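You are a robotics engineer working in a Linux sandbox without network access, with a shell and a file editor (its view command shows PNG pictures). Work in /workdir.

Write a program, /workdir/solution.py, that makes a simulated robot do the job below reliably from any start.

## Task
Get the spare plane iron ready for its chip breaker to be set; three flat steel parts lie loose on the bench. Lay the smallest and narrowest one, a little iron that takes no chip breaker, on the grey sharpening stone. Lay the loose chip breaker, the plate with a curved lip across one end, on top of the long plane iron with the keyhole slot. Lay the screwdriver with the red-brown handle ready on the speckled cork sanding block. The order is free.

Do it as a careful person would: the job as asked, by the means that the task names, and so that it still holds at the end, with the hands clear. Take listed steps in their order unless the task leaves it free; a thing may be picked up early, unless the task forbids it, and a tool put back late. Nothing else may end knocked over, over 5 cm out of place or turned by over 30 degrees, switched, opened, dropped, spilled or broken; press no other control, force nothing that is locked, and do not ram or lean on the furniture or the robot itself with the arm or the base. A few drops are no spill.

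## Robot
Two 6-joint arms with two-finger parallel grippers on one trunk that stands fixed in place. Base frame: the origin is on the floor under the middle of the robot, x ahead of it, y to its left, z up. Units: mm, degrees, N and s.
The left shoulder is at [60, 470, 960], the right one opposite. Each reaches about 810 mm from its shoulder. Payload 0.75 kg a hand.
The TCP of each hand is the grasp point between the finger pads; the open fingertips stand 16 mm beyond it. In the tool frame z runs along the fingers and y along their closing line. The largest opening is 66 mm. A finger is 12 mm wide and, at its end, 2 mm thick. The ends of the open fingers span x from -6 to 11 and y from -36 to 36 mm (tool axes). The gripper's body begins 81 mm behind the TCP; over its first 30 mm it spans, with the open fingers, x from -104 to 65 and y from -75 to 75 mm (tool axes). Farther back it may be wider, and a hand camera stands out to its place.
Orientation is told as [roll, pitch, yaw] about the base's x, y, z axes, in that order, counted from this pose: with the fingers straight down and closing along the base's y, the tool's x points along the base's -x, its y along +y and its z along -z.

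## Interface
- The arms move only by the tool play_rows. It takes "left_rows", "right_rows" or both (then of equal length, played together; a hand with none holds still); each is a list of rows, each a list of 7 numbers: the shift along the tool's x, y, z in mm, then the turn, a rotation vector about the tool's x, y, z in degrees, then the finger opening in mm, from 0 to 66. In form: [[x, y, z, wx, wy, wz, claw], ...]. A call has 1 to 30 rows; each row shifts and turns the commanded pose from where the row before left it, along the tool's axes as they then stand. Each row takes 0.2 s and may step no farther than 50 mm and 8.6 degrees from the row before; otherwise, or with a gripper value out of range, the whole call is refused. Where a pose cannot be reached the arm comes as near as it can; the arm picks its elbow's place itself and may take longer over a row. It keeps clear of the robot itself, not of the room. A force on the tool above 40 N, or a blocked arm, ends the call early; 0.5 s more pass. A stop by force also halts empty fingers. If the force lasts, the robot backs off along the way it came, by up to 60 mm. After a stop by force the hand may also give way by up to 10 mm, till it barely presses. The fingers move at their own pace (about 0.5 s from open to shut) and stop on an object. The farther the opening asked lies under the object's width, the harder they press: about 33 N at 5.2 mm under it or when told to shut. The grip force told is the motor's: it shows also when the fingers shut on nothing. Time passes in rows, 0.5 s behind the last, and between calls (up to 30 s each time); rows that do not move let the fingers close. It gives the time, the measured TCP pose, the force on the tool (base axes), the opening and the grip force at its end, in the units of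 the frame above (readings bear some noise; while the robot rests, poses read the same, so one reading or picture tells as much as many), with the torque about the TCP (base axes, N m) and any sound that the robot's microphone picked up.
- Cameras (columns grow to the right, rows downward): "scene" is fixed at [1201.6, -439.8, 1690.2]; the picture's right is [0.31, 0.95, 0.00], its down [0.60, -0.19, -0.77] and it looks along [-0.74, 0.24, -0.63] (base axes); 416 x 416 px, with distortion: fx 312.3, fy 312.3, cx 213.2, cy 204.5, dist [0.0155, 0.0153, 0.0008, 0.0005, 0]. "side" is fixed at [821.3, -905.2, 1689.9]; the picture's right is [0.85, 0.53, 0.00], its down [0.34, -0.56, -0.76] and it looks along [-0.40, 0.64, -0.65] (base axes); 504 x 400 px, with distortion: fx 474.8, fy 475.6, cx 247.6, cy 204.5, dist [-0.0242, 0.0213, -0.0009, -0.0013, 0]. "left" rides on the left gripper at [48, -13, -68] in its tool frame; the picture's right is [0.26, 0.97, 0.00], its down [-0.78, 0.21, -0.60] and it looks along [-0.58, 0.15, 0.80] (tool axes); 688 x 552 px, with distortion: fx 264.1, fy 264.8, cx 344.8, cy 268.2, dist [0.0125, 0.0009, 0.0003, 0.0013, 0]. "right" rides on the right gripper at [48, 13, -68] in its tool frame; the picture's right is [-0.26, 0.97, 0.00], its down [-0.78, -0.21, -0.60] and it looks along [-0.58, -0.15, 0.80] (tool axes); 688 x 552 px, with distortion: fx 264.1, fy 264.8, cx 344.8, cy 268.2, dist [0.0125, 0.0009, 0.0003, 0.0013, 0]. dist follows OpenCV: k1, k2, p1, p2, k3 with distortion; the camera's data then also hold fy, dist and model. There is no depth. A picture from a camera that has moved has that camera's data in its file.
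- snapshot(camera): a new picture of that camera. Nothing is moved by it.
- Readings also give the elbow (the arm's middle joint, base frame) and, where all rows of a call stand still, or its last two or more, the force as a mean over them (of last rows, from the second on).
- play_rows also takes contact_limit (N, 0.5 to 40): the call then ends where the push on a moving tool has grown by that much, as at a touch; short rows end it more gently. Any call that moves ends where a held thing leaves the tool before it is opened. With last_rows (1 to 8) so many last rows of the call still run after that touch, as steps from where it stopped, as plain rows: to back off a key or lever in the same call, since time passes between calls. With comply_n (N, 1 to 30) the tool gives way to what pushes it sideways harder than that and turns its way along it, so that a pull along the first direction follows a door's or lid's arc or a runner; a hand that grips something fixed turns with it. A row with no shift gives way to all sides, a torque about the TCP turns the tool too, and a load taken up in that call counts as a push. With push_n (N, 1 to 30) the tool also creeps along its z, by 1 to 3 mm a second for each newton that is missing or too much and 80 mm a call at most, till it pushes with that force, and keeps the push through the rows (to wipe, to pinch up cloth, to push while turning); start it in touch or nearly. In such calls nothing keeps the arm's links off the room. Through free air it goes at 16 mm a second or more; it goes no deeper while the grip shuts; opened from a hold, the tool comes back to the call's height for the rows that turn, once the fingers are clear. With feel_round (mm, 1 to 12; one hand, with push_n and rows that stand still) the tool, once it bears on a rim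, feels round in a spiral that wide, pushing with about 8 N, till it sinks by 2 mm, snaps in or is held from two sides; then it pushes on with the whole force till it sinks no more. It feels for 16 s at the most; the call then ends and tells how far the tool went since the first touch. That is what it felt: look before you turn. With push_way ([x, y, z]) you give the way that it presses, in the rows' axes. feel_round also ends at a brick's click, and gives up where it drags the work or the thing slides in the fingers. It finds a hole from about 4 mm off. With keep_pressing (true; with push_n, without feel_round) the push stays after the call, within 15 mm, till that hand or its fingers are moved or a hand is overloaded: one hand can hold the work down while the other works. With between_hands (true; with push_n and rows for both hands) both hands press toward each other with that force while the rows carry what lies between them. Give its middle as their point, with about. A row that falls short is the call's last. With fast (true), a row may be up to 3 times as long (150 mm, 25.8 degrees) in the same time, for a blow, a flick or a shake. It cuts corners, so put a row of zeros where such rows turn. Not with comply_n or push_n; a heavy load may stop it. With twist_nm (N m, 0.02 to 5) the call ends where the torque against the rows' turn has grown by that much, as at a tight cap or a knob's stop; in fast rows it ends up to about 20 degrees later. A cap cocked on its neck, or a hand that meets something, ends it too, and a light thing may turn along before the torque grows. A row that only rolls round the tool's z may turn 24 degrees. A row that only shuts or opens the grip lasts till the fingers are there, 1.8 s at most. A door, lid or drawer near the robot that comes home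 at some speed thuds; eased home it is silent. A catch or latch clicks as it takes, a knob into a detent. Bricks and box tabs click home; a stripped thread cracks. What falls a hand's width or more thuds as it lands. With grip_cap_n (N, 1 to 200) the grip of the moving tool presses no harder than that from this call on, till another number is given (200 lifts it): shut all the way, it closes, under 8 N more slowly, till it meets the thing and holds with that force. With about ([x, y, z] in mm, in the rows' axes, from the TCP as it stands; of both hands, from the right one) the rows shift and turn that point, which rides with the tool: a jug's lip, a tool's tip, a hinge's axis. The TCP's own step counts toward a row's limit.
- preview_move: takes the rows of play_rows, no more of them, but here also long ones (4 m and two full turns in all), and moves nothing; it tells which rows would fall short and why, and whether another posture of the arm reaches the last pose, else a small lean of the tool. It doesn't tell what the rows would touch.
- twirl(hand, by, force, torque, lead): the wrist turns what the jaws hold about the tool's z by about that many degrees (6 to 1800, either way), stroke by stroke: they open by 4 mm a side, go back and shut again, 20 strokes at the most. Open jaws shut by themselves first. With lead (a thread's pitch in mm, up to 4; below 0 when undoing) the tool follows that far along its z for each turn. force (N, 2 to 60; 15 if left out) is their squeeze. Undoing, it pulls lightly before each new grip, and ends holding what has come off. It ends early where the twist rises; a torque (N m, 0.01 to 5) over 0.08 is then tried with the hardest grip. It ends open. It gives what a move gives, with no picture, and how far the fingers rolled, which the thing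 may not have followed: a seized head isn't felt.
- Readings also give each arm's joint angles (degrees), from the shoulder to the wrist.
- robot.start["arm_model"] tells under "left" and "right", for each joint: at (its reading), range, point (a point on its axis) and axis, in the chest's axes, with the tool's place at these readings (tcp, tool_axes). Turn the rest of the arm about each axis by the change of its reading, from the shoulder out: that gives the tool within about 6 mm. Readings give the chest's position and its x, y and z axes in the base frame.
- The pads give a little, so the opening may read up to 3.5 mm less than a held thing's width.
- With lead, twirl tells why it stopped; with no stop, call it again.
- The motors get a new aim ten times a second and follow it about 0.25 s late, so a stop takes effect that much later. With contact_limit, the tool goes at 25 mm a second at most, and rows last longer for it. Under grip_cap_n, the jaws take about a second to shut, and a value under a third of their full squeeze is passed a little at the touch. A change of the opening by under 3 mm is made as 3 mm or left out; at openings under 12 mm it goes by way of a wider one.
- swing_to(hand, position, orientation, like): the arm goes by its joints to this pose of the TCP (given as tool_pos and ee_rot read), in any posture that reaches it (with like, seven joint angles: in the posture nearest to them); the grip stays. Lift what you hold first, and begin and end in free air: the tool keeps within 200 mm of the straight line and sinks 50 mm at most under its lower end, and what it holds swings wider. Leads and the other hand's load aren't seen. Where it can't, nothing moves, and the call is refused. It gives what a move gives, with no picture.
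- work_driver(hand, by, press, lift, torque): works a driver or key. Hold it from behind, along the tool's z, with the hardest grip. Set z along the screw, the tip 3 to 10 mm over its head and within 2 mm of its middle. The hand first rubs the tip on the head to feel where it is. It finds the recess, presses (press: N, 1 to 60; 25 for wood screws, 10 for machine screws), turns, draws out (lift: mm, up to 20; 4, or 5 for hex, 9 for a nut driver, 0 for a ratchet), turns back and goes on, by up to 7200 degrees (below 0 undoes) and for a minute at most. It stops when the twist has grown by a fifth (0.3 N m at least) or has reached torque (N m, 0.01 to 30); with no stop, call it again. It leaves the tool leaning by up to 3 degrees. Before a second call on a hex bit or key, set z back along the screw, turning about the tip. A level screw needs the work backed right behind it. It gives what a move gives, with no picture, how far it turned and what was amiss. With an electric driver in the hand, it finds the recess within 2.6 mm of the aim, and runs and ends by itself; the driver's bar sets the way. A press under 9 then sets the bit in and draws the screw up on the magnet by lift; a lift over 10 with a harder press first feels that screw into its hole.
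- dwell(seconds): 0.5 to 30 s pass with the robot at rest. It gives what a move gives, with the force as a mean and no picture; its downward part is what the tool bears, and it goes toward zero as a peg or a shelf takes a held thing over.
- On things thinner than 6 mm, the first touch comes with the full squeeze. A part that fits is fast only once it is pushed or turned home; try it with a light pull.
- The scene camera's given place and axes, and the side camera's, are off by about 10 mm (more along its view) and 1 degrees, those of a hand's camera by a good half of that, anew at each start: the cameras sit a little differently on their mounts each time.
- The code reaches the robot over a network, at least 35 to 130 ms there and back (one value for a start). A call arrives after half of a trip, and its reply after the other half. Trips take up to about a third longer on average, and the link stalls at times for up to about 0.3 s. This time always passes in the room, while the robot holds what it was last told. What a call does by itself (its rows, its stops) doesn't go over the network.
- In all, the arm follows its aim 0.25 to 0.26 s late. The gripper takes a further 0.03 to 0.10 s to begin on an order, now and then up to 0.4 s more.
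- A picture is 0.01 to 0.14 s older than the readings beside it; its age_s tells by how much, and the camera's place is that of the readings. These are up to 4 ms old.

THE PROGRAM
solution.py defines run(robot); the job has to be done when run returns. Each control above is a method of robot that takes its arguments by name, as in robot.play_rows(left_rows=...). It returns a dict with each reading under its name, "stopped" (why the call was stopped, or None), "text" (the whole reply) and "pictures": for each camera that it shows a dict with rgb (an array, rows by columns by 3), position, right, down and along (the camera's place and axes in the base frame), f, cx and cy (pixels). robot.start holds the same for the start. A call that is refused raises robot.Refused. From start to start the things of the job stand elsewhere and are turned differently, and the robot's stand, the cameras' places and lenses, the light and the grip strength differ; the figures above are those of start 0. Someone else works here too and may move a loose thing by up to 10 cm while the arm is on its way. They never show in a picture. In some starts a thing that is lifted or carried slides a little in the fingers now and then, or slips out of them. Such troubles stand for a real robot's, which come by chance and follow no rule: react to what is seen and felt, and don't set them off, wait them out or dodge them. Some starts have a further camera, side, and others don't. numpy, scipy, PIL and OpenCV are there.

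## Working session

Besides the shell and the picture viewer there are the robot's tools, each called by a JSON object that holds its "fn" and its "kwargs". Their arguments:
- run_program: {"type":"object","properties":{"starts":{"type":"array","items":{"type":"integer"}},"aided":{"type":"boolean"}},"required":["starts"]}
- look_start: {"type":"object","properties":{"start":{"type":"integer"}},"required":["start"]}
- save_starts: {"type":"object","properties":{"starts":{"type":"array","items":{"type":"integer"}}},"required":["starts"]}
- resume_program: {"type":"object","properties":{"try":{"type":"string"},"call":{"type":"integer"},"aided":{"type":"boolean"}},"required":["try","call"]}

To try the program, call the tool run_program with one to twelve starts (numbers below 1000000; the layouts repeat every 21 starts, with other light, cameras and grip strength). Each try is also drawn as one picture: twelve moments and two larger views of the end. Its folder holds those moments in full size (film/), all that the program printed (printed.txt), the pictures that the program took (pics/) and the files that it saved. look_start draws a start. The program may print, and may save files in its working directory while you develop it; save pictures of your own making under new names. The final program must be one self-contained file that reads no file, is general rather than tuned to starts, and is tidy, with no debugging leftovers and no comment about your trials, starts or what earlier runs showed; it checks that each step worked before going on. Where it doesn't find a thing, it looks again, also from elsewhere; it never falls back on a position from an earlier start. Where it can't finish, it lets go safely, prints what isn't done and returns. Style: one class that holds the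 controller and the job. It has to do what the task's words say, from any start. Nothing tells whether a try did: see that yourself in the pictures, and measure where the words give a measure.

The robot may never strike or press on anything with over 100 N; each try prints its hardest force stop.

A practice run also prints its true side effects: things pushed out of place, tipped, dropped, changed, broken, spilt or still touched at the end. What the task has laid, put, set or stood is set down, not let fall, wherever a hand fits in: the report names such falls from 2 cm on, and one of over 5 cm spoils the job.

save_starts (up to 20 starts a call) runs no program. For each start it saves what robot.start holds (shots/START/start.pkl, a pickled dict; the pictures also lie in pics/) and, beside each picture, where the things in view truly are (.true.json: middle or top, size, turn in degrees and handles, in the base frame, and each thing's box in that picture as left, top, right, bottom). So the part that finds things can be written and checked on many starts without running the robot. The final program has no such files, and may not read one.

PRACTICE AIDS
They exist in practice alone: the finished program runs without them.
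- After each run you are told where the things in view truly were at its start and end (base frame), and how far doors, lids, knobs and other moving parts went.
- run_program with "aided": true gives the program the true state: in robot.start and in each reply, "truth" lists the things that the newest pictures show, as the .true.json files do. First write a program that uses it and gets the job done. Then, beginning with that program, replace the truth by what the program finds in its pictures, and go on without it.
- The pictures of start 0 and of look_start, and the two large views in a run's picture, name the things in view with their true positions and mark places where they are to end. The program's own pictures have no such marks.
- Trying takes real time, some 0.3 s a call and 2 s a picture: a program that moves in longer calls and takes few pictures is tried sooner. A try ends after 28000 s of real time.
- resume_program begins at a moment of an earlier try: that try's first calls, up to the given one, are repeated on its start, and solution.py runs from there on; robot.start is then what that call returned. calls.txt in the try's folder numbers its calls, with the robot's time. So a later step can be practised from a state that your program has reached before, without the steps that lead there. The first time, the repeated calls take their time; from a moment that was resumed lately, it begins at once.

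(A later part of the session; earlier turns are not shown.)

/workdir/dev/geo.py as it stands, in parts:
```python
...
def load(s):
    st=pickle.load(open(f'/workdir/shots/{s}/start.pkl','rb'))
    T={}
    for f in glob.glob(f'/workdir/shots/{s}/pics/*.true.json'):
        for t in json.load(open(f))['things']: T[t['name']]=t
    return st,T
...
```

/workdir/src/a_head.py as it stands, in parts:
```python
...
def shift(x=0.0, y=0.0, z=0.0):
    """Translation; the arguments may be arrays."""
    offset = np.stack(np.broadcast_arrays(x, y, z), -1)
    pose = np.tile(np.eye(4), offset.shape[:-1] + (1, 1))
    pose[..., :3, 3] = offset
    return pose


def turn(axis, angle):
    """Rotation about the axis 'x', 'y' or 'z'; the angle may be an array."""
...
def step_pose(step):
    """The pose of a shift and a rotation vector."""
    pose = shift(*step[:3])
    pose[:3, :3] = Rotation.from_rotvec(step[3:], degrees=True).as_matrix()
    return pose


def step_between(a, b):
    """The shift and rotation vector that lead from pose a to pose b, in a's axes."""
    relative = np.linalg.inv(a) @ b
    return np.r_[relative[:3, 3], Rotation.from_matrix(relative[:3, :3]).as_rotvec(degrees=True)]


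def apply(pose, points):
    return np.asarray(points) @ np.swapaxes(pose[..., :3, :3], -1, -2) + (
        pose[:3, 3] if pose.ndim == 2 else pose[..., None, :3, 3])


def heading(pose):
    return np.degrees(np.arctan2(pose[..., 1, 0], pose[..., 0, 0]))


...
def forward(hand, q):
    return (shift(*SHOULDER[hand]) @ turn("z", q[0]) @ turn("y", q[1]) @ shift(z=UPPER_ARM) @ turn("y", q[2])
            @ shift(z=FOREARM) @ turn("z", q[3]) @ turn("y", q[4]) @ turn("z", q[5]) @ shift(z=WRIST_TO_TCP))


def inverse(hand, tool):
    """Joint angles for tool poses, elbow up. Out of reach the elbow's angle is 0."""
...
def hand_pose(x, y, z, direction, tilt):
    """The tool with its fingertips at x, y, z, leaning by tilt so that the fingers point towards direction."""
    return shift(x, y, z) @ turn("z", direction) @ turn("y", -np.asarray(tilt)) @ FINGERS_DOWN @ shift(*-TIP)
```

View /workdir/tmp/f.png

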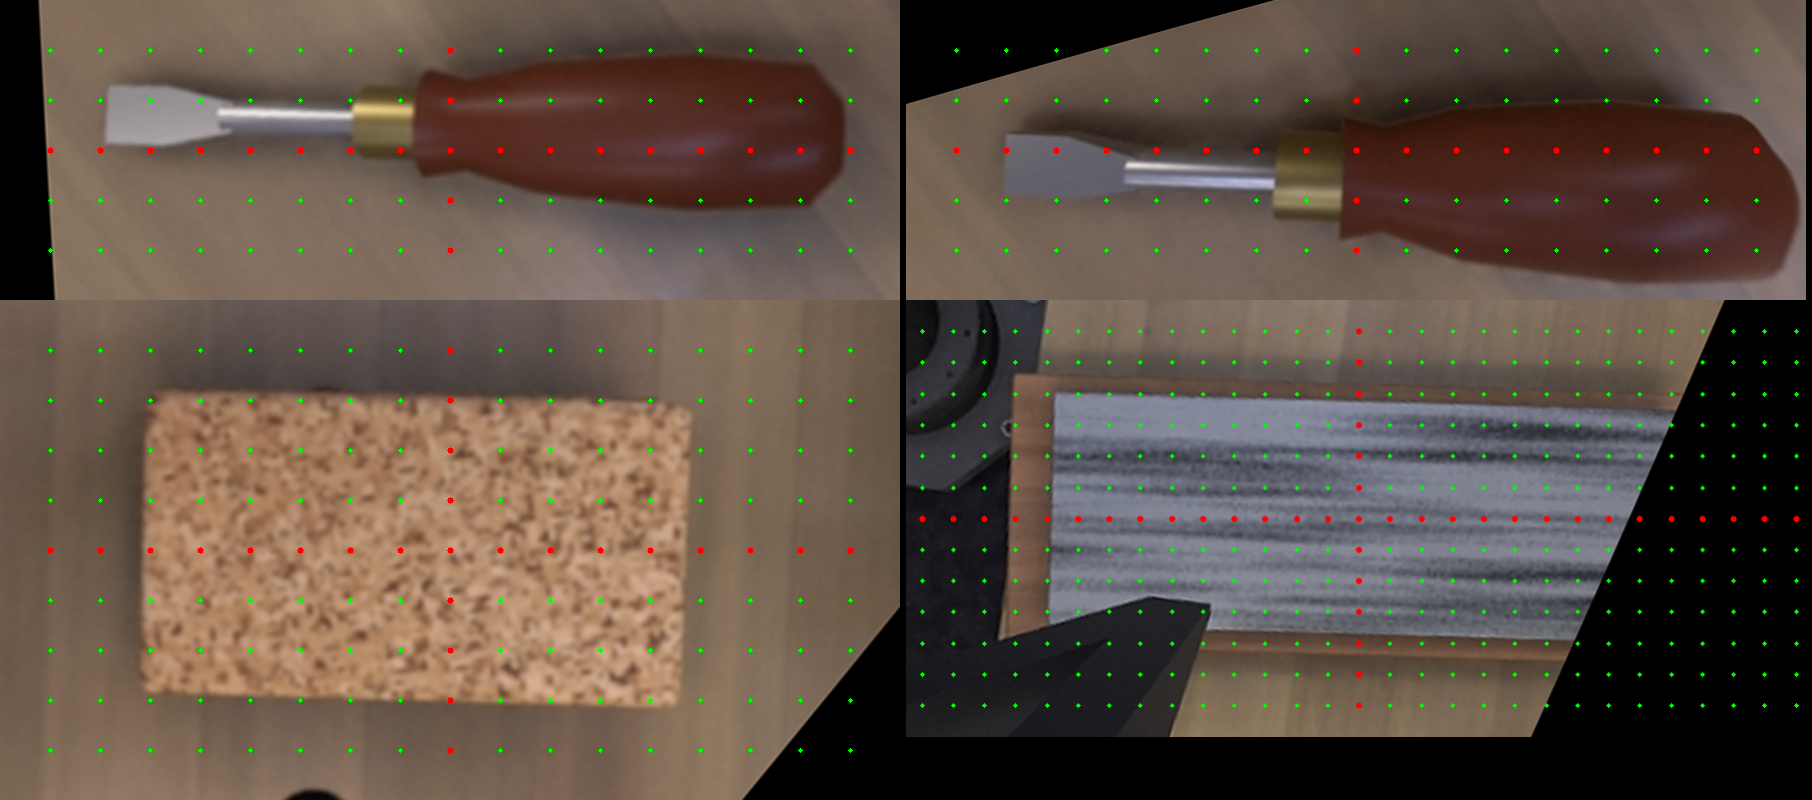

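```bash
cd /workdir/src; cat > b_things.py <<'E'

# ---------------------------------------------------------------- the things

SMALL, LONG, BREAKER = "little iron", "long iron", "chip breaker"
STONE, CORK, DRIVER = "sharpening stone", "cork block", "screwdriver"
JOBS = {SMALL: STONE, BREAKER: LONG, DRIVER: CORK}
PLACE_HEIGHT = {STONE: 26.0, LONG: 2.0, CORK: 30.0}

# Half outlines as (x, y, z) along the left side: of the top face, or for the screwdriver of its axis and radius.
BREAKER_SLOPE = 5.3
HALF_OUTLINE = {
    SMALL: [(-54.5, 17.5, 0.5), (-48.7, 17.5, 3), (45.9, 17.5, 3), (52.8, 12.1, 3), (55, 0, 3)],
    LONG: [(-86.5, 25.4, 2), (49.6, 25.4, 2), (85.1, 16.3, 2), (86.5, 13, 2)],
    BREAKER: [(x, y, 9 + x * np.tan(np.radians(BREAKER_SLOPE)))
              for x, y in ((-64, 25.4), (39.6, 25.4), (61, 17.1), (63.7, 12))],
    STONE: [(-101.5, 38, 26), (101.5, 38, 26)],
    CORK: [(-55, 31, 30), (55, 31, 30)],
    DRIVER: [(x, r, 10 + 0.07 * x) for x, r in (
        (-73, 6), (-61, 6), (-49, 3), (-24.2, 3), (-24, 7), (-11.7, 7), (-10.5, 10.5), (-1, 9.2), (13, 13),
        (27, 14.4), (45, 15.6), (57, 14.9), (67, 14), (73, 5))],
}
# How each part is gripped: where along it, its width there, and the fingertips' height over its support.
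GRIP_X = {SMALL: 0.0, BREAKER: 0.0, DRIVER: 30.0}
GRIP_WIDTH = {SMALL: 35.0, BREAKER: 50.8, DRIVER: 31.0}
GRIP_Z = {SMALL: 0.0, BREAKER: 2.5, DRIVER: 4.0}
# The points of a part that have to lie over its target.
FOOTING = {
    SMALL: [(x, y, 0) for x in (-55, 55) for y in (-17.5, 17.5)],
    BREAKER: [(-64, 0, 0), (30, 0, 0)],
    DRIVER: [(-5, 0, 0), (50, 0, 0)],
}


def outline(name):
    """The closed outline, counter-clockwise from above."""
    left = np.array(HALF_OUTLINE[name], float)
    return np.vstack([left * [1, -1, 1], left[::-1][left[::-1, 1] > 0]])


def along_sides(corners, spacing, closed=True):
    """Evenly spread points on a polygon's sides, and the sides' directions there."""
    corners = np.asarray(corners, float)
    points, directions = [], []
    for a, b in zip(corners, np.roll(corners, -1, 0) if closed else corners[1:]):
        length = np.linalg.norm(b - a)
        count = int(length / spacing + 0.3)
        points += [a + (b - a) * (i + 0.5) / count for i in range(count)]
        directions += [(b - a) / length] * count
    return np.reshape(points, (-1, 3)), np.reshape(directions, (-1, 3))


def bulk(name):
    """Points on the thing's upper rims, for keeping clear of it."""
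    points = along_sides(outline(name), 6.0)[0]
    if name == DRIVER:
        points[:, 2] += 0.8 * np.abs(points[:, 1])
    if name == STONE:
        points = np.vstack([points, along_sides(outline(name) * [1.16, 1.21, 0.7], 8.0)[0]])
    return points


BULK = {name: bulk(name) for name in HALF_OUTLINE}

E
cat > c_plan.py <<'E'

# ---------------------------------------------------------------- planning

def grip_pose(part, side, tilt, offset):
    """The tool in the part's frame: the fingers point along it (side 0) or against it (side 180)."""
    return hand_pose(GRIP_X[part] + offset, 0.0, GRIP_Z[part], side, tilt)


def excess(value, scale):
    return (np.maximum(value, 0.0) / scale) ** 2


def strain(hand, tools):
    """What tool poses cost the arm: little at ease, much near full stretch, infinite beyond a joint's range."""
    q = inverse(hand, tools)
    cost = excess(52 - q[..., 2], 13) + excess(25 - q[..., 4], 12) + excess(np.abs(q[..., 5]) - 130, 30)
    return np.where(((q > JOINT_LOW) & (q < JOINT_HIGH)).all(-1), cost, np.inf)


def free_gaps(tools, half_width, obstacles):
    """The room for each finger (at -y and +y) beside a part of this half width, less the finger's own thickness."""
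    x, y, z = np.moveaxis(apply(np.linalg.inv(tools), obstacles), -1, 0)
    depth = np.maximum(TIP[2] - z, 0)
    beside = (x < TIP[0] + 0.22 * depth + 5) & (x > TIP[0] - TIP_WIDTH - 0.34 * depth - 5) & (z < TIP[2] + 4)
    room = np.where(beside & (depth < 100), np.abs(y) - half_width - TIP_THICKNESS - 0.42 * depth, np.inf)
    return np.stack([np.where(y * side > 0, room, np.inf).min(-1) for side in (-1, 1)], -1)


def body_clearance(hand, tools, obstacles):
    """The least distance from the gripper's body and camera to the obstacles and the bench."""
    camera = np.array([48.0, -13.0 if hand == "left" else 13.0, -68.0])
    local = apply(np.linalg.inv(tools), obstacles)
    to_body = np.linalg.norm(local - np.clip(local, [-104, -75, -200], [65, 75, -81]), axis=-1).min(-1)
    to_camera = np.linalg.norm(local - camera, axis=-1).min(-1) - 22
    heights = apply(tools, [camera, (65, 0, -81), (-104, 0, -81)])[..., 2] - BENCH_Z - [22, 0, 0]
    return np.minimum(np.minimum(to_body, to_camera), heights.min(-1))


def pose_cost(hand, tools, part, obstacles):
    """The cost of gripping or releasing the part at these tool poses."""
    cost = strain(hand, tools)
    for index in np.array_split(np.flatnonzero(np.isfinite(cost)), cost.size // 500 + 1):
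        chosen = tools.reshape(-1, 4, 4)[index]
        gaps = free_gaps(chosen, GRIP_WIDTH[part] / 2, obstacles)
        clearance = body_clearance(hand, chosen, obstacles)
        cost.flat[index] += excess(11 - gaps, 3).sum(-1) + np.where(clearance > 8, excess(25 - clearance, 10), np.inf)
    return cost


def goal_poses(part):
    """Ways for a part to lie on its target, in the target's frame, and what each costs."""
    target = JOBS[part]
    if part == BREAKER:
        return shift([-8.0, 8.0], 0.0, PLACE_HEIGHT[target]) @ turn("z", [0.0, 180.0]), np.array([0.0, 8.0])
    grid = itertools.product(range(-40, 41, 10), (-8, 0, 8), range(0, 360, 10))
    x, y, yaw = np.array(list(grid), float).T
    footing = np.array(FOOTING[part])
    poses = shift(x, y, PLACE_HEIGHT[target]) @ turn("z", yaw) @ shift(-footing[:, 0].mean())
    margin = (np.array(HALF_OUTLINE[target][1][:2]) - np.abs(apply(poses, footing)[..., :2])).min((1, 2))
    cost = excess(margin.max() - margin, 7) + (x / 40) ** 2 + np.sin(np.radians(yaw)) ** 2
    return poses[margin > 6], cost[margin > 6]


GOALS = {part: goal_poses(part) for part in JOBS}


def grip_options(part):
    """The ways to hold a part, as (side, tilt, offset), and what each costs."""
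    offsets = (-10, 0, 10) if part == DRIVER else (-30, -20, -10, 0, 10, 20, 30)
    options = np.array(list(itertools.product((0, 180), range(5, 41, 5), offsets)), float)
    return options, excess(options[:, 1] - 10, 14) + (options[:, 2] / 15) ** 2


def plan_goal(hand, part, grips, target_pose, obstacles):
    """For each grip the cheapest way to lay the part on its target: its cost and its index in GOALS."""
    poses, cost = GOALS[part]
    total = cost + pose_cost(hand, (target_pose @ poses)[None] @ grips[:, None], part, obstacles)
    return total.min(1), total.argmin(1)


def relay_spots(part, bench, obstacles):
    """Poses for the part on known bench, away from everything else, and what each costs."""
    hull = ConvexHull(bench)
    x, y = (np.arange(low, high, 15.0) for low, high in zip(bench.min(0), bench.max(0)))
    x, y, yaw = np.array(list(itertools.product(x, y[np.abs(y) < 200], range(0, 360, 15)))).T
    poses = shift(x, y, BENCH_Z) @ turn("z", yaw)
    corners = apply(poses, outline(part))[..., :2]
    inside = -(corners @ hull.equations[:, :2].T + hull.equations[:, 2]).max((1, 2))
    poses, inside = poses[inside > 0], inside[inside > 0]
    half = np.abs(outline(part)).max(0)[:2]
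    apart = np.array([np.linalg.norm(np.maximum(np.abs(apply(np.linalg.inv(pose), obstacles)[:, :2]) - half, 0),
                                     axis=1).min() for pose in poses])
    return poses[apart > 8], (excess(25 - apart, 8) + excess(15 - inside, 12))[apart > 8]


def plan(part, poses, bench):
    """Choose how to move a part: (cost, hand, grip, spot). With a spot it is laid on the bench there, to be taken
    afresh; without, it goes straight to its target."""
    target = JOBS[part]
    others = {name: apply(pose, BULK[name]) for name, pose in poses.items() if name != part}
    obstacles = np.vstack(list(others.values()))
    around_target = np.vstack([points for name, points in others.items() if name != target] + [np.zeros((1, 3))])
    options, option_cost = grip_options(part)
    grips = grip_pose(part, *options.T)
    pick = {hand: option_cost + pose_cost(hand, poses[part] @ grips, part, obstacles) for hand in HANDS}
    lay = {hand: plan_goal(hand, part, grips, poses[target], around_target)[0] for hand in HANDS}
    plans = [((pick[hand] + lay[hand]).min(), hand, options[(pick[hand] + lay[hand]).argmin()], None) for hand in HANDS]
    relay_cost = 3.0
    if min(plan[0] for plan in plans) > relay_cost + min(pick[hand].min() for hand in HANDS):
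        spots, spot_cost = relay_spots(part, bench, obstacles)
        central = np.flatnonzero(options[:, 2] == 0)
        for _ in range(1 if len(spots) else 0):
            tools = spots[:, None] @ grips
            onward = np.min([(option_cost + lay[hand])[central] + strain(hand, tools[:, central]) for hand in HANDS],
                            axis=(0, 2))
            for hand in HANDS:
                total = pick[hand] + strain(hand, tools) + (relay_cost + spot_cost + onward)[:, None]
                best = np.argsort(total, axis=None)[:300]
                spot, grip = np.unravel_index(best, total.shape)
                total = (pick[hand][grip] + pose_cost(hand, tools[spot, grip], part, obstacles)
                         + (relay_cost + spot_cost + onward)[spot])
                plans.append((total.min(), hand, options[grip[total.argmin()]], spots[spot[total.argmin()]]))
    return min(plans, key=lambda plan: plan[0])

E
cd /workdir; cat > dev/lib.py <<'E'
import sys,glob,time; sys.path.insert(0,'/workdir/dev')
from geo import load,N,snaps,local
import pickle
for f in sorted(glob.glob('/workdir/src/[a-e]_*.py')): exec(compile(open(f).read(),f,'exec'))
np.set_printoptions(precision=2,suppress=True,linewidth=200)
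NAMES=dict(zip(N,[SMALL,LONG,BREAKER,STONE,CORK,DRIVER]))
def truth_poses(T):
    if isinstance(T,list): T={t['name']:t for t in T}
    return {NAMES[n]:shift(*t['centre'][:2],880.)@turn('z',t['yaw']+(0 if n=='sanding block' else 90)) for n,t in T.items() if n in NAMES}
E
cat > dev/tplan.py <<'E'
from lib import *
for s in range(21):
    P=truth_poses(load(s)[1]); out=f'{s:2d}'; t0=time.time()
    bench=np.vstack([apply(p,outline(n))[:,:2] for n,p in P.items() if n in(LONG,BREAKER,CORK)]+[p[None,:2,3] for n,p in P.items() if n!=DRIVER])
    for part in JOBS:
        out+=' | '
        for k in range(3):
            c,h,o,spot=plan(part,P,bench); G=grip_pose(part,*o); ob=np.vstack([apply(p,BULK[n]) for n,p in P.items() if n!=part])
            e=inverse(h,P[part]@G)[2]; g=free_gaps(P[part]@G,GRIP_WIDTH[part]/2,ob).min()
            if spot is None:
                i=plan_goal(h,part,G[None],P[JOBS[part]],np.zeros((1,3)))[1][0]; P[part]=P[JOBS[part]]@GOALS[part][0][i]
            else: P[part]=spot
            out+=f'{h[0]} c{c:.1f} t{o[1]:.0f} o{o[2]:.0f} g{min(g,99):.0f} e{e:.0f}>{inverse(h,P[part]@G)[2]:.0f} '
            if spot is None: out+=f'[{GOALS[part][1][i]:.1f}]'; break
            out+=f'@{spot[0,3]:.0f},{spot[1,3]:.0f},{heading(spot):.0f} '
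    print(out,f'{time.time()-t0:.0f}s',flush=True)
E
cd dev; python tplan.py
```

```text
 0 | r c11.5 t25 o-30 g3 e51>79 [0.0] | l c9.4 t15 o10 g47 e70>42 @445,20,90 r c2.2 t25 o-10 g99 e42>66 [0.0] | l c1.7 t25 o0 g99 e57>43 [0.1] 0s
 1 | r c3.3 t30 o-10 g18 e40>79 [0.0] | l c6.9 t20 o0 g58 e72>46 @445,20,90 r c2.2 t25 o-10 g99 e42>66 [0.0] | l c2.8 t30 o10 g99 e95>45 [0.1] 0s
 2 | l c9.4 t25 o0 g17 e55>44 @445,-6,90 r c1.2 t20 o0 g99 e41>75 [0.0] | l c6.9 t20 o0 g81 e72>47 @445,24,90 r c2.4 t25 o-10 g99 e41>66 [0.0] | l c2.8 t30 o10 g99 e61>46 [0.1] 1s
 3 | r c1.2 t25 o0 g45 e48>55 [0.0] | l c6.9 t20 o0 g88 e72>45 @445,19,90 r c2.1 t25 o-10 g99 e42>66 [0.0] | l c7.4 t35 o10 g99 e64>37 [2.5] 0s
 4 | r c1.8 t25 o-10 g28 e47>74 [0.0] | l c6.9 t20 o0 g13 e72>46 @445,20,90 r c2.2 t25 o-10 g99 e42>66 [0.0] | l c0.6 t20 o0 g99 e114>49 [0.1] 0s
 5 | r c0.0 t10 o0 g65 e55>69 [0.0] | r c4.8 t35 o-10 g99 e38>87 [0.0] | l c4.7 t30 o10 g99 e124>37 [0.8] 1s
 6 | r c6.0 t35 o-10 g45 e32>86 [0.0] | l c7.0 t20 o0 g43 e72>45 @445,17,90 r c2.1 t25 o-10 g99 e43>66 [0.0] | l c0.4 t15 o0 g99 e110>47 [0.1] 1s
 7 | r c2.5 t30 o0 g86 e44>84 [0.0] | r c4.8 t35 o-10 g72 e38>87 [0.0] | l c1.2 t20 o10 g99 e90>46 [0.1] 0s
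 8 | r c10.9 t10 o20 g2 e50>55 [0.0] | l c6.5 t10 o0 g85 e85>52 @425,79,60 r c2.8 t30 o-10 g69 e45>71 [0.0] | l c0.0 t10 o0 g99 e115>49 [0.0] 1s
 9 | l c16.7 t30 o-10 g76 e58>35 @495,36,-105 r c4.2 t35 o10 g52 e43>56 [0.0] | l cinf t5 o-30 g99 e43>0 [0.0] | l c2.4 t25 o10 g99 e88>41 [0.1] 1s
10 | r c0.9 t20 o0 g13 e44>79 [0.0] | r c5.2 t35 o0 g14 e33>85 [0.0] | l c3.2 t30 o10 g99 e119>41 [0.1] 0s
11 | l c15.8 t30 o0 g99 e60>34 @495,40,-105 r c4.4 t35 o10 g58 e41>62 [0.0] | l c20.8 t30 o0 g82 e73>31 @510,55,75 r c7.0 t40 o-10 g64 e37>60 [0.0] | l c11.5 t40 o10 g99 e113>36 [4.6] 1s
12 | r c6.4 t35 o0 g8 e34>62 [0.0] | r c11.5 t40 o-30 g99 e32>87 [0.0] | l c6.4 t35 o10 g99 e105>38 [1.6] 1s
13 | r c0.5 t15 o0 g53 e44>68 [0.0] | r c4.8 t35 o-10 g25 e38>87 [0.0] | l c1.6 t25 o0 g99 e79>43 [0.1] 0s
14 | r c1.6 t25 o0 g31 e44>70 [0.0] | l c6.9 t20 o0 g73 e72>47 @445,23,90 r c2.3 t25 o-10 g99 e41>66 [0.0] | l c2.9 t30 o10 g99 e75>45 [0.1] 0s
15 | l c9.2 t25 o0 g76 e47>43 @445,-8,-90 r c1.1 t20 o0 g99 e42>79 [0.0] | l c6.9 t20 o0 g99 e72>46 @445,22,90 r c2.3 t25 o-10 g82 e41>66 [0.0] | l c5.7 t35 o-10 g99 e107>34 [0.1] 1s
16 | r c8.2 t35 o-10 g5 e44>73 [0.0] | l c9.5 t10 o0 g12 e74>50 @445,72,90 r c5.0 t35 o-10 g99 e37>66 [0.0] | l c0.2 t15 o0 g99 e96>50 [0.0] 0s
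17 | l c14.8 t30 o-10 g85 e42>34 @495,-8,-90 r c3.4 t30 o10 g99 e40>78 [0.0] | l c13.6 t25 o20 g9 e66>41 @495,22,90 r c5.3 t35 o-10 g99 e36>66 [0.0] | l c1.9 t25 o10 g99 e81>45 [0.1] 0s
18 | r c0.0 t10 o0 g56 e56>62 [0.0] | r c4.8 t35 o-10 g17 e38>87 [0.0] | l c8.1 t35 o10 g99 e73>35 [2.4] 0s
19 | r c0.1 t10 o0 g25 e48>62 [0.0] | r c4.8 t35 o-10 g99 e38>87 [0.0] | l c0.3 t15 o0 g78 e91>48 [0.1] 1s
20 | l c10.6 t15 o0 g14 e53>46 @445,40,90 r c3.1 t30 o-10 g99 e42>80 [0.0] | l c9.0 t15 o0 g99 e77>45 @460,70,75 r c4.2 t35 o-10 g99 e42>66 [0.0] | l c1.4 t25 o0 g91 e69>47 [0.1] 1s
```

```bash
cd /workdir/src; python - <<'E'
s=open('c_plan.py').read()
s=s.replace("range(5, 41, 5)","range(5, 46, 5)")
s=s.replace("""        central = np.flatnonzero(options[:, 2] == 0)
        for _ in range(1 if len(spots) else 0):
            tools = spots[:, None] @ grips
            onward = np.min([(option_cost + lay[hand])[central] + strain(hand, tools[:, central]) for hand in HANDS],
                            axis=(0, 2))
            for hand in HANDS:
                total = pick[hand] + strain(hand, tools) + (relay_cost + spot_cost + onward)[:, None]
""","""        if len(spots):
            tools = spots[:, None] @ grips
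            strains = {hand: strain(hand, tools) for hand in HANDS}
            onward = np.min([option_cost + lay[hand] + strains[hand] for hand in HANDS], axis=(0, 2))
            for hand in HANDS:
                total = pick[hand] + strains[hand] + (relay_cost + spot_cost + onward)[:, None]
""")
s=s.replace("""    x, y = (np.arange(low, high, 15.0) for low, high in zip(bench.min(0), bench.max(0)))
    x, y, yaw = np.array(list(itertools.product(x, y[np.abs(y) < 200], range(0, 360, 15)))).T
""","""    half = np.abs(outline(part)).max(0)[:2]
    grid = itertools.product(bench[:, 0].min() + half[1] + np.arange(2, 120, 10), range(-120, 181, 12), range(0, 360, 15))
    x, y, yaw = np.array(list(grid)).T
""").replace("""    half = np.abs(outline(part)).max(0)[:2]
    apart""","    apart")
open('c_plan.py','w').write(s)
E
cat > m_motion.py <<'E'

# ---------------------------------------------------------------- the controller

class Job:
    def __init__(self, robot):
        self.robot = robot
        self.reading = robot.start
        self.command = {}
        self.claw = {hand: FULL_OPENING for hand in HANDS}
        # How far each joint's command has to lead it against friction, going backward and going forward.
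        self.lead = {hand: np.array([[-0.2, -2.8, -1.0, -0.2, -0.7, -0.3], [0.2, 0.2, 0.6, 0.2, 0.2, 0.3]])
                     for hand in HANDS}

    def tool(self, hand):
        pose = shift(*self.reading[hand + "_tool_pos"])
        pose[:3, :3] = Rotation.from_euler("xyz", self.reading[hand + "_ee_rot"], degrees=True).as_matrix()
        return pose @ FINGERS_DOWN

    def swing(self, hand, pose):
        angles = Rotation.from_matrix((pose @ FINGERS_DOWN)[:3, :3]).as_euler("xyz", degrees=True)
        self.reading = self.robot.swing_to(hand=hand, position=pose[:3, 3].tolist(), orientation=angles.tolist())
        self.command[hand] = pose

    def play(self, hand, commands, rest=1):
        rows, last = [], self.command[hand]
        for pose in commands:
            step = step_between(last, pose)
            count = int(max(np.linalg.norm(step[:3]) / 45, np.linalg.norm(step[3:]) / 8)) + 1
            for i in range(count, 0, -1):
                part = step_between(last, pose) / i
                rows.append([*part.tolist(), self.claw[hand]])
                last = last @ step_pose(part)
        rows += [[0.0] * 6 + [self.claw[hand]]] * rest
        for first in range(0, len(rows), 30):
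            self.reading = self.robot.play_rows(**{hand + "_rows": rows[first:first + 30]})
            if self.reading["stopped"] or "out of reach" in self.reading["text"]:
                print("STOP", self.reading["stopped"], self.reading["text"][-300:])
                self.swing(hand, shift(z=10) @ self.tool(hand))
                return False
        self.command[hand] = last
        return True

    def move(self, hand, *waypoints, pace=30.0):
        """Go through the waypoints in straight lines, with the commands leading the joints against friction."""
        path = [self.tool(hand)]
        for goal in waypoints:
            start, step = path[-1], step_between(path[-1], goal)
            count = int(max(np.linalg.norm(step[:3]), 5 * np.linalg.norm(step[3:])) / pace) + 1
            path += [start @ step_pose(step * (i + 1) / count) for i in range(count)]
        joints = inverse(hand, np.array(path))
        lead = inverse(hand, self.command[hand]) - joints[0]
        back, ahead = self.lead[hand]
        anchor, way, commands = joints[0], np.zeros(6), []
        for q in joints[1:]:
            moved = np.abs(q - anchor) > [0.03, 0.15, 0.1, 0.08, 0.1, 0.1]
            way = np.where(moved, np.sign(q - anchor), way)
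            lead = np.where(way > 0, ahead, np.where(way < 0, back, lead))
            anchor = np.where(moved, q, anchor)
            commands.append(forward(hand, q + lead))
        if not self.play(hand, commands):
            return False
        short = joints[-1] - inverse(hand, self.tool(hand))
        for joint in np.flatnonzero(way):
            self.lead[hand][int(way[joint] > 0), joint] += 0.7 * np.clip(short[joint], -1, 1)
        return True
E
cd ../dev; python tplan.py | cut -c1-200 | sed -n '10p;12p;13p;18p'
cat > exp_collect.py <<'E'

import pickle
np.set_printoptions(precision=2,suppress=True,linewidth=200)
NAMES=dict(zip(['block plane iron','spare iron','spare chip breaker','diamond sharpening stone','sanding block','chip breaker screwdriver'],[SMALL,LONG,BREAKER,STONE,CORK,DRIVER]))
def truth_poses(T):
    return {NAMES[t['name']]:shift(*t['centre'][:2],880.)@turn('z',t['yaw']+(0 if t['name']=='sanding block' else 90)) for t in T if t['name'] in NAMES}
def run(robot):
    J=Job(robot); log=[]; P=truth_poses(robot.start['truth']); mv=[]
    def snap(h,tag):
        r=robot.snapshot(camera=h); P.update(truth_poses(r['truth']))
        log.append(dict(tag=tag,hand=h,pic=r['pictures'][h],truth=dict(P),tool=J.tool(h),w=J.reading[h+'_gripper_width']))
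    def go(h,T,tag,n=1,pace=30):
        for i in range(n):
            q0=inverse(h,J.tool(h)); J.move(h,T,pace=pace); q=inverse(h,J.tool(h))
            mv.append(dict(h=h,tag=tag,i=i,T=T,tool=J.tool(h),q0=q0,cmd=J.command[h],F=J.reading[h+'_ft_force'],lead=J.lead[h].copy()))
    for h,s in(('left',1),('right',-1)):
        J.swing(h,hand_pose(390,200*s,1170,0,15)); J.play(h,[],2); snap(h,'survey0')
    for h,s in(('left',1),('right',-1)):
        go(h,hand_pose(470,200*s,1150,0,32),'s1'); snap(h,'survey1')
        go(h,hand_pose(330,400*s,1150,0,10),'park')
    bench=np.vstack([apply(p,outline(n))[:,:2] for n,p in P.items() if n in(LONG,BREAKER,CORK)]+[p[None,:2,3] for n,p in P.items() if n!=DRIVER])
    for part in JOBS:
        Q={n:p for n,p in P.items() if not(part==BREAKER and n==SMALL)}
        c,h,o,spot=plan(part,Q,bench); G=grip_pose(part,*o); T=P[part]@G
        go(h,shift(z=60)@T@shift(z=-70),'far'); go(h,shift(z=15)@T@shift(z=-60),'high'); snap(h,'high '+part)
        go(h,shift(z=10)@P[part]@G@shift(z=-25),'low',4,10); snap(h,'low '+part)
        go(h,shift(z=60)@T@shift(z=-70),'far')
        if spot is not None:
            go(h,hand_pose(330,400*(1 if h=='left' else -1),1150,0,10),'park'); h='right'; G=grip_pose(part,0,25,0)
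        i=plan_goal(h,part,G[None],P[JOBS[part]],np.zeros((1,3)))[1][0]; T=P[JOBS[part]]@GOALS[part][0][i]@G
        go(h,shift(z=60)@T@shift(z=-70),'far'); go(h,shift(z=15)@T@shift(z=-50),'high'); snap(h,'high '+JOBS[part])
        go(h,hand_pose(330,400*(1 if h=='left' else -1),1150,0,10),'park')
    pickle.dump(dict(views=log,moves=mv,start={k:v for k,v in robot.start.items()}),open('log.pkl','wb'))
E
cd ..; cat src/[abc]_*.py src/m_motion.py dev/exp_collect.py > solution.py
```

```text
 9 | l c14.9 t25 o0 g61 e46>43 @484,36,-90 r c5.4 t35 o10 g99 e35>56 [0.0] | l c15.2 t20 o0 g74 e67>41 @492,60,90 r c9.1 t40 o-10 g99 e28>60 [0.0] | l c2.4 t25 o10 g99 e88>41 [0.1] 1s
11 | l c14.7 t25 o0 g99 e53>43 @484,36,-90 r c5.4 t35 o10 g99 e35>62 [0.0] | l c15.4 t20 o0 g79 e67>41 @492,60,90 r c9.2 t40 o-10 g99 e28>60 [0.0] | l c11.5 t40 o10 g99 e113>36 [4.6] 1s
12 | r c6.4 t35 o0 g8 e34>62 [0.0] | r c11.5 t40 o-30 g99 e32>87 [0.0] | l c6.4 t35 o10 g99 e105>38 [1.6] 1s
17 | l c14.0 t30 o-10 g85 e42>37 @484,-12,-90 r c2.6 t30 o0 g99 e42>75 [0.0] | l c13.2 t25 o20 g9 e66>43 @492,24,90 r c5.2 t35 o-10 g99 e36>66 [0.0] | l c1.9 t25 o10 g99 e81>45 [0.1] 1s
```

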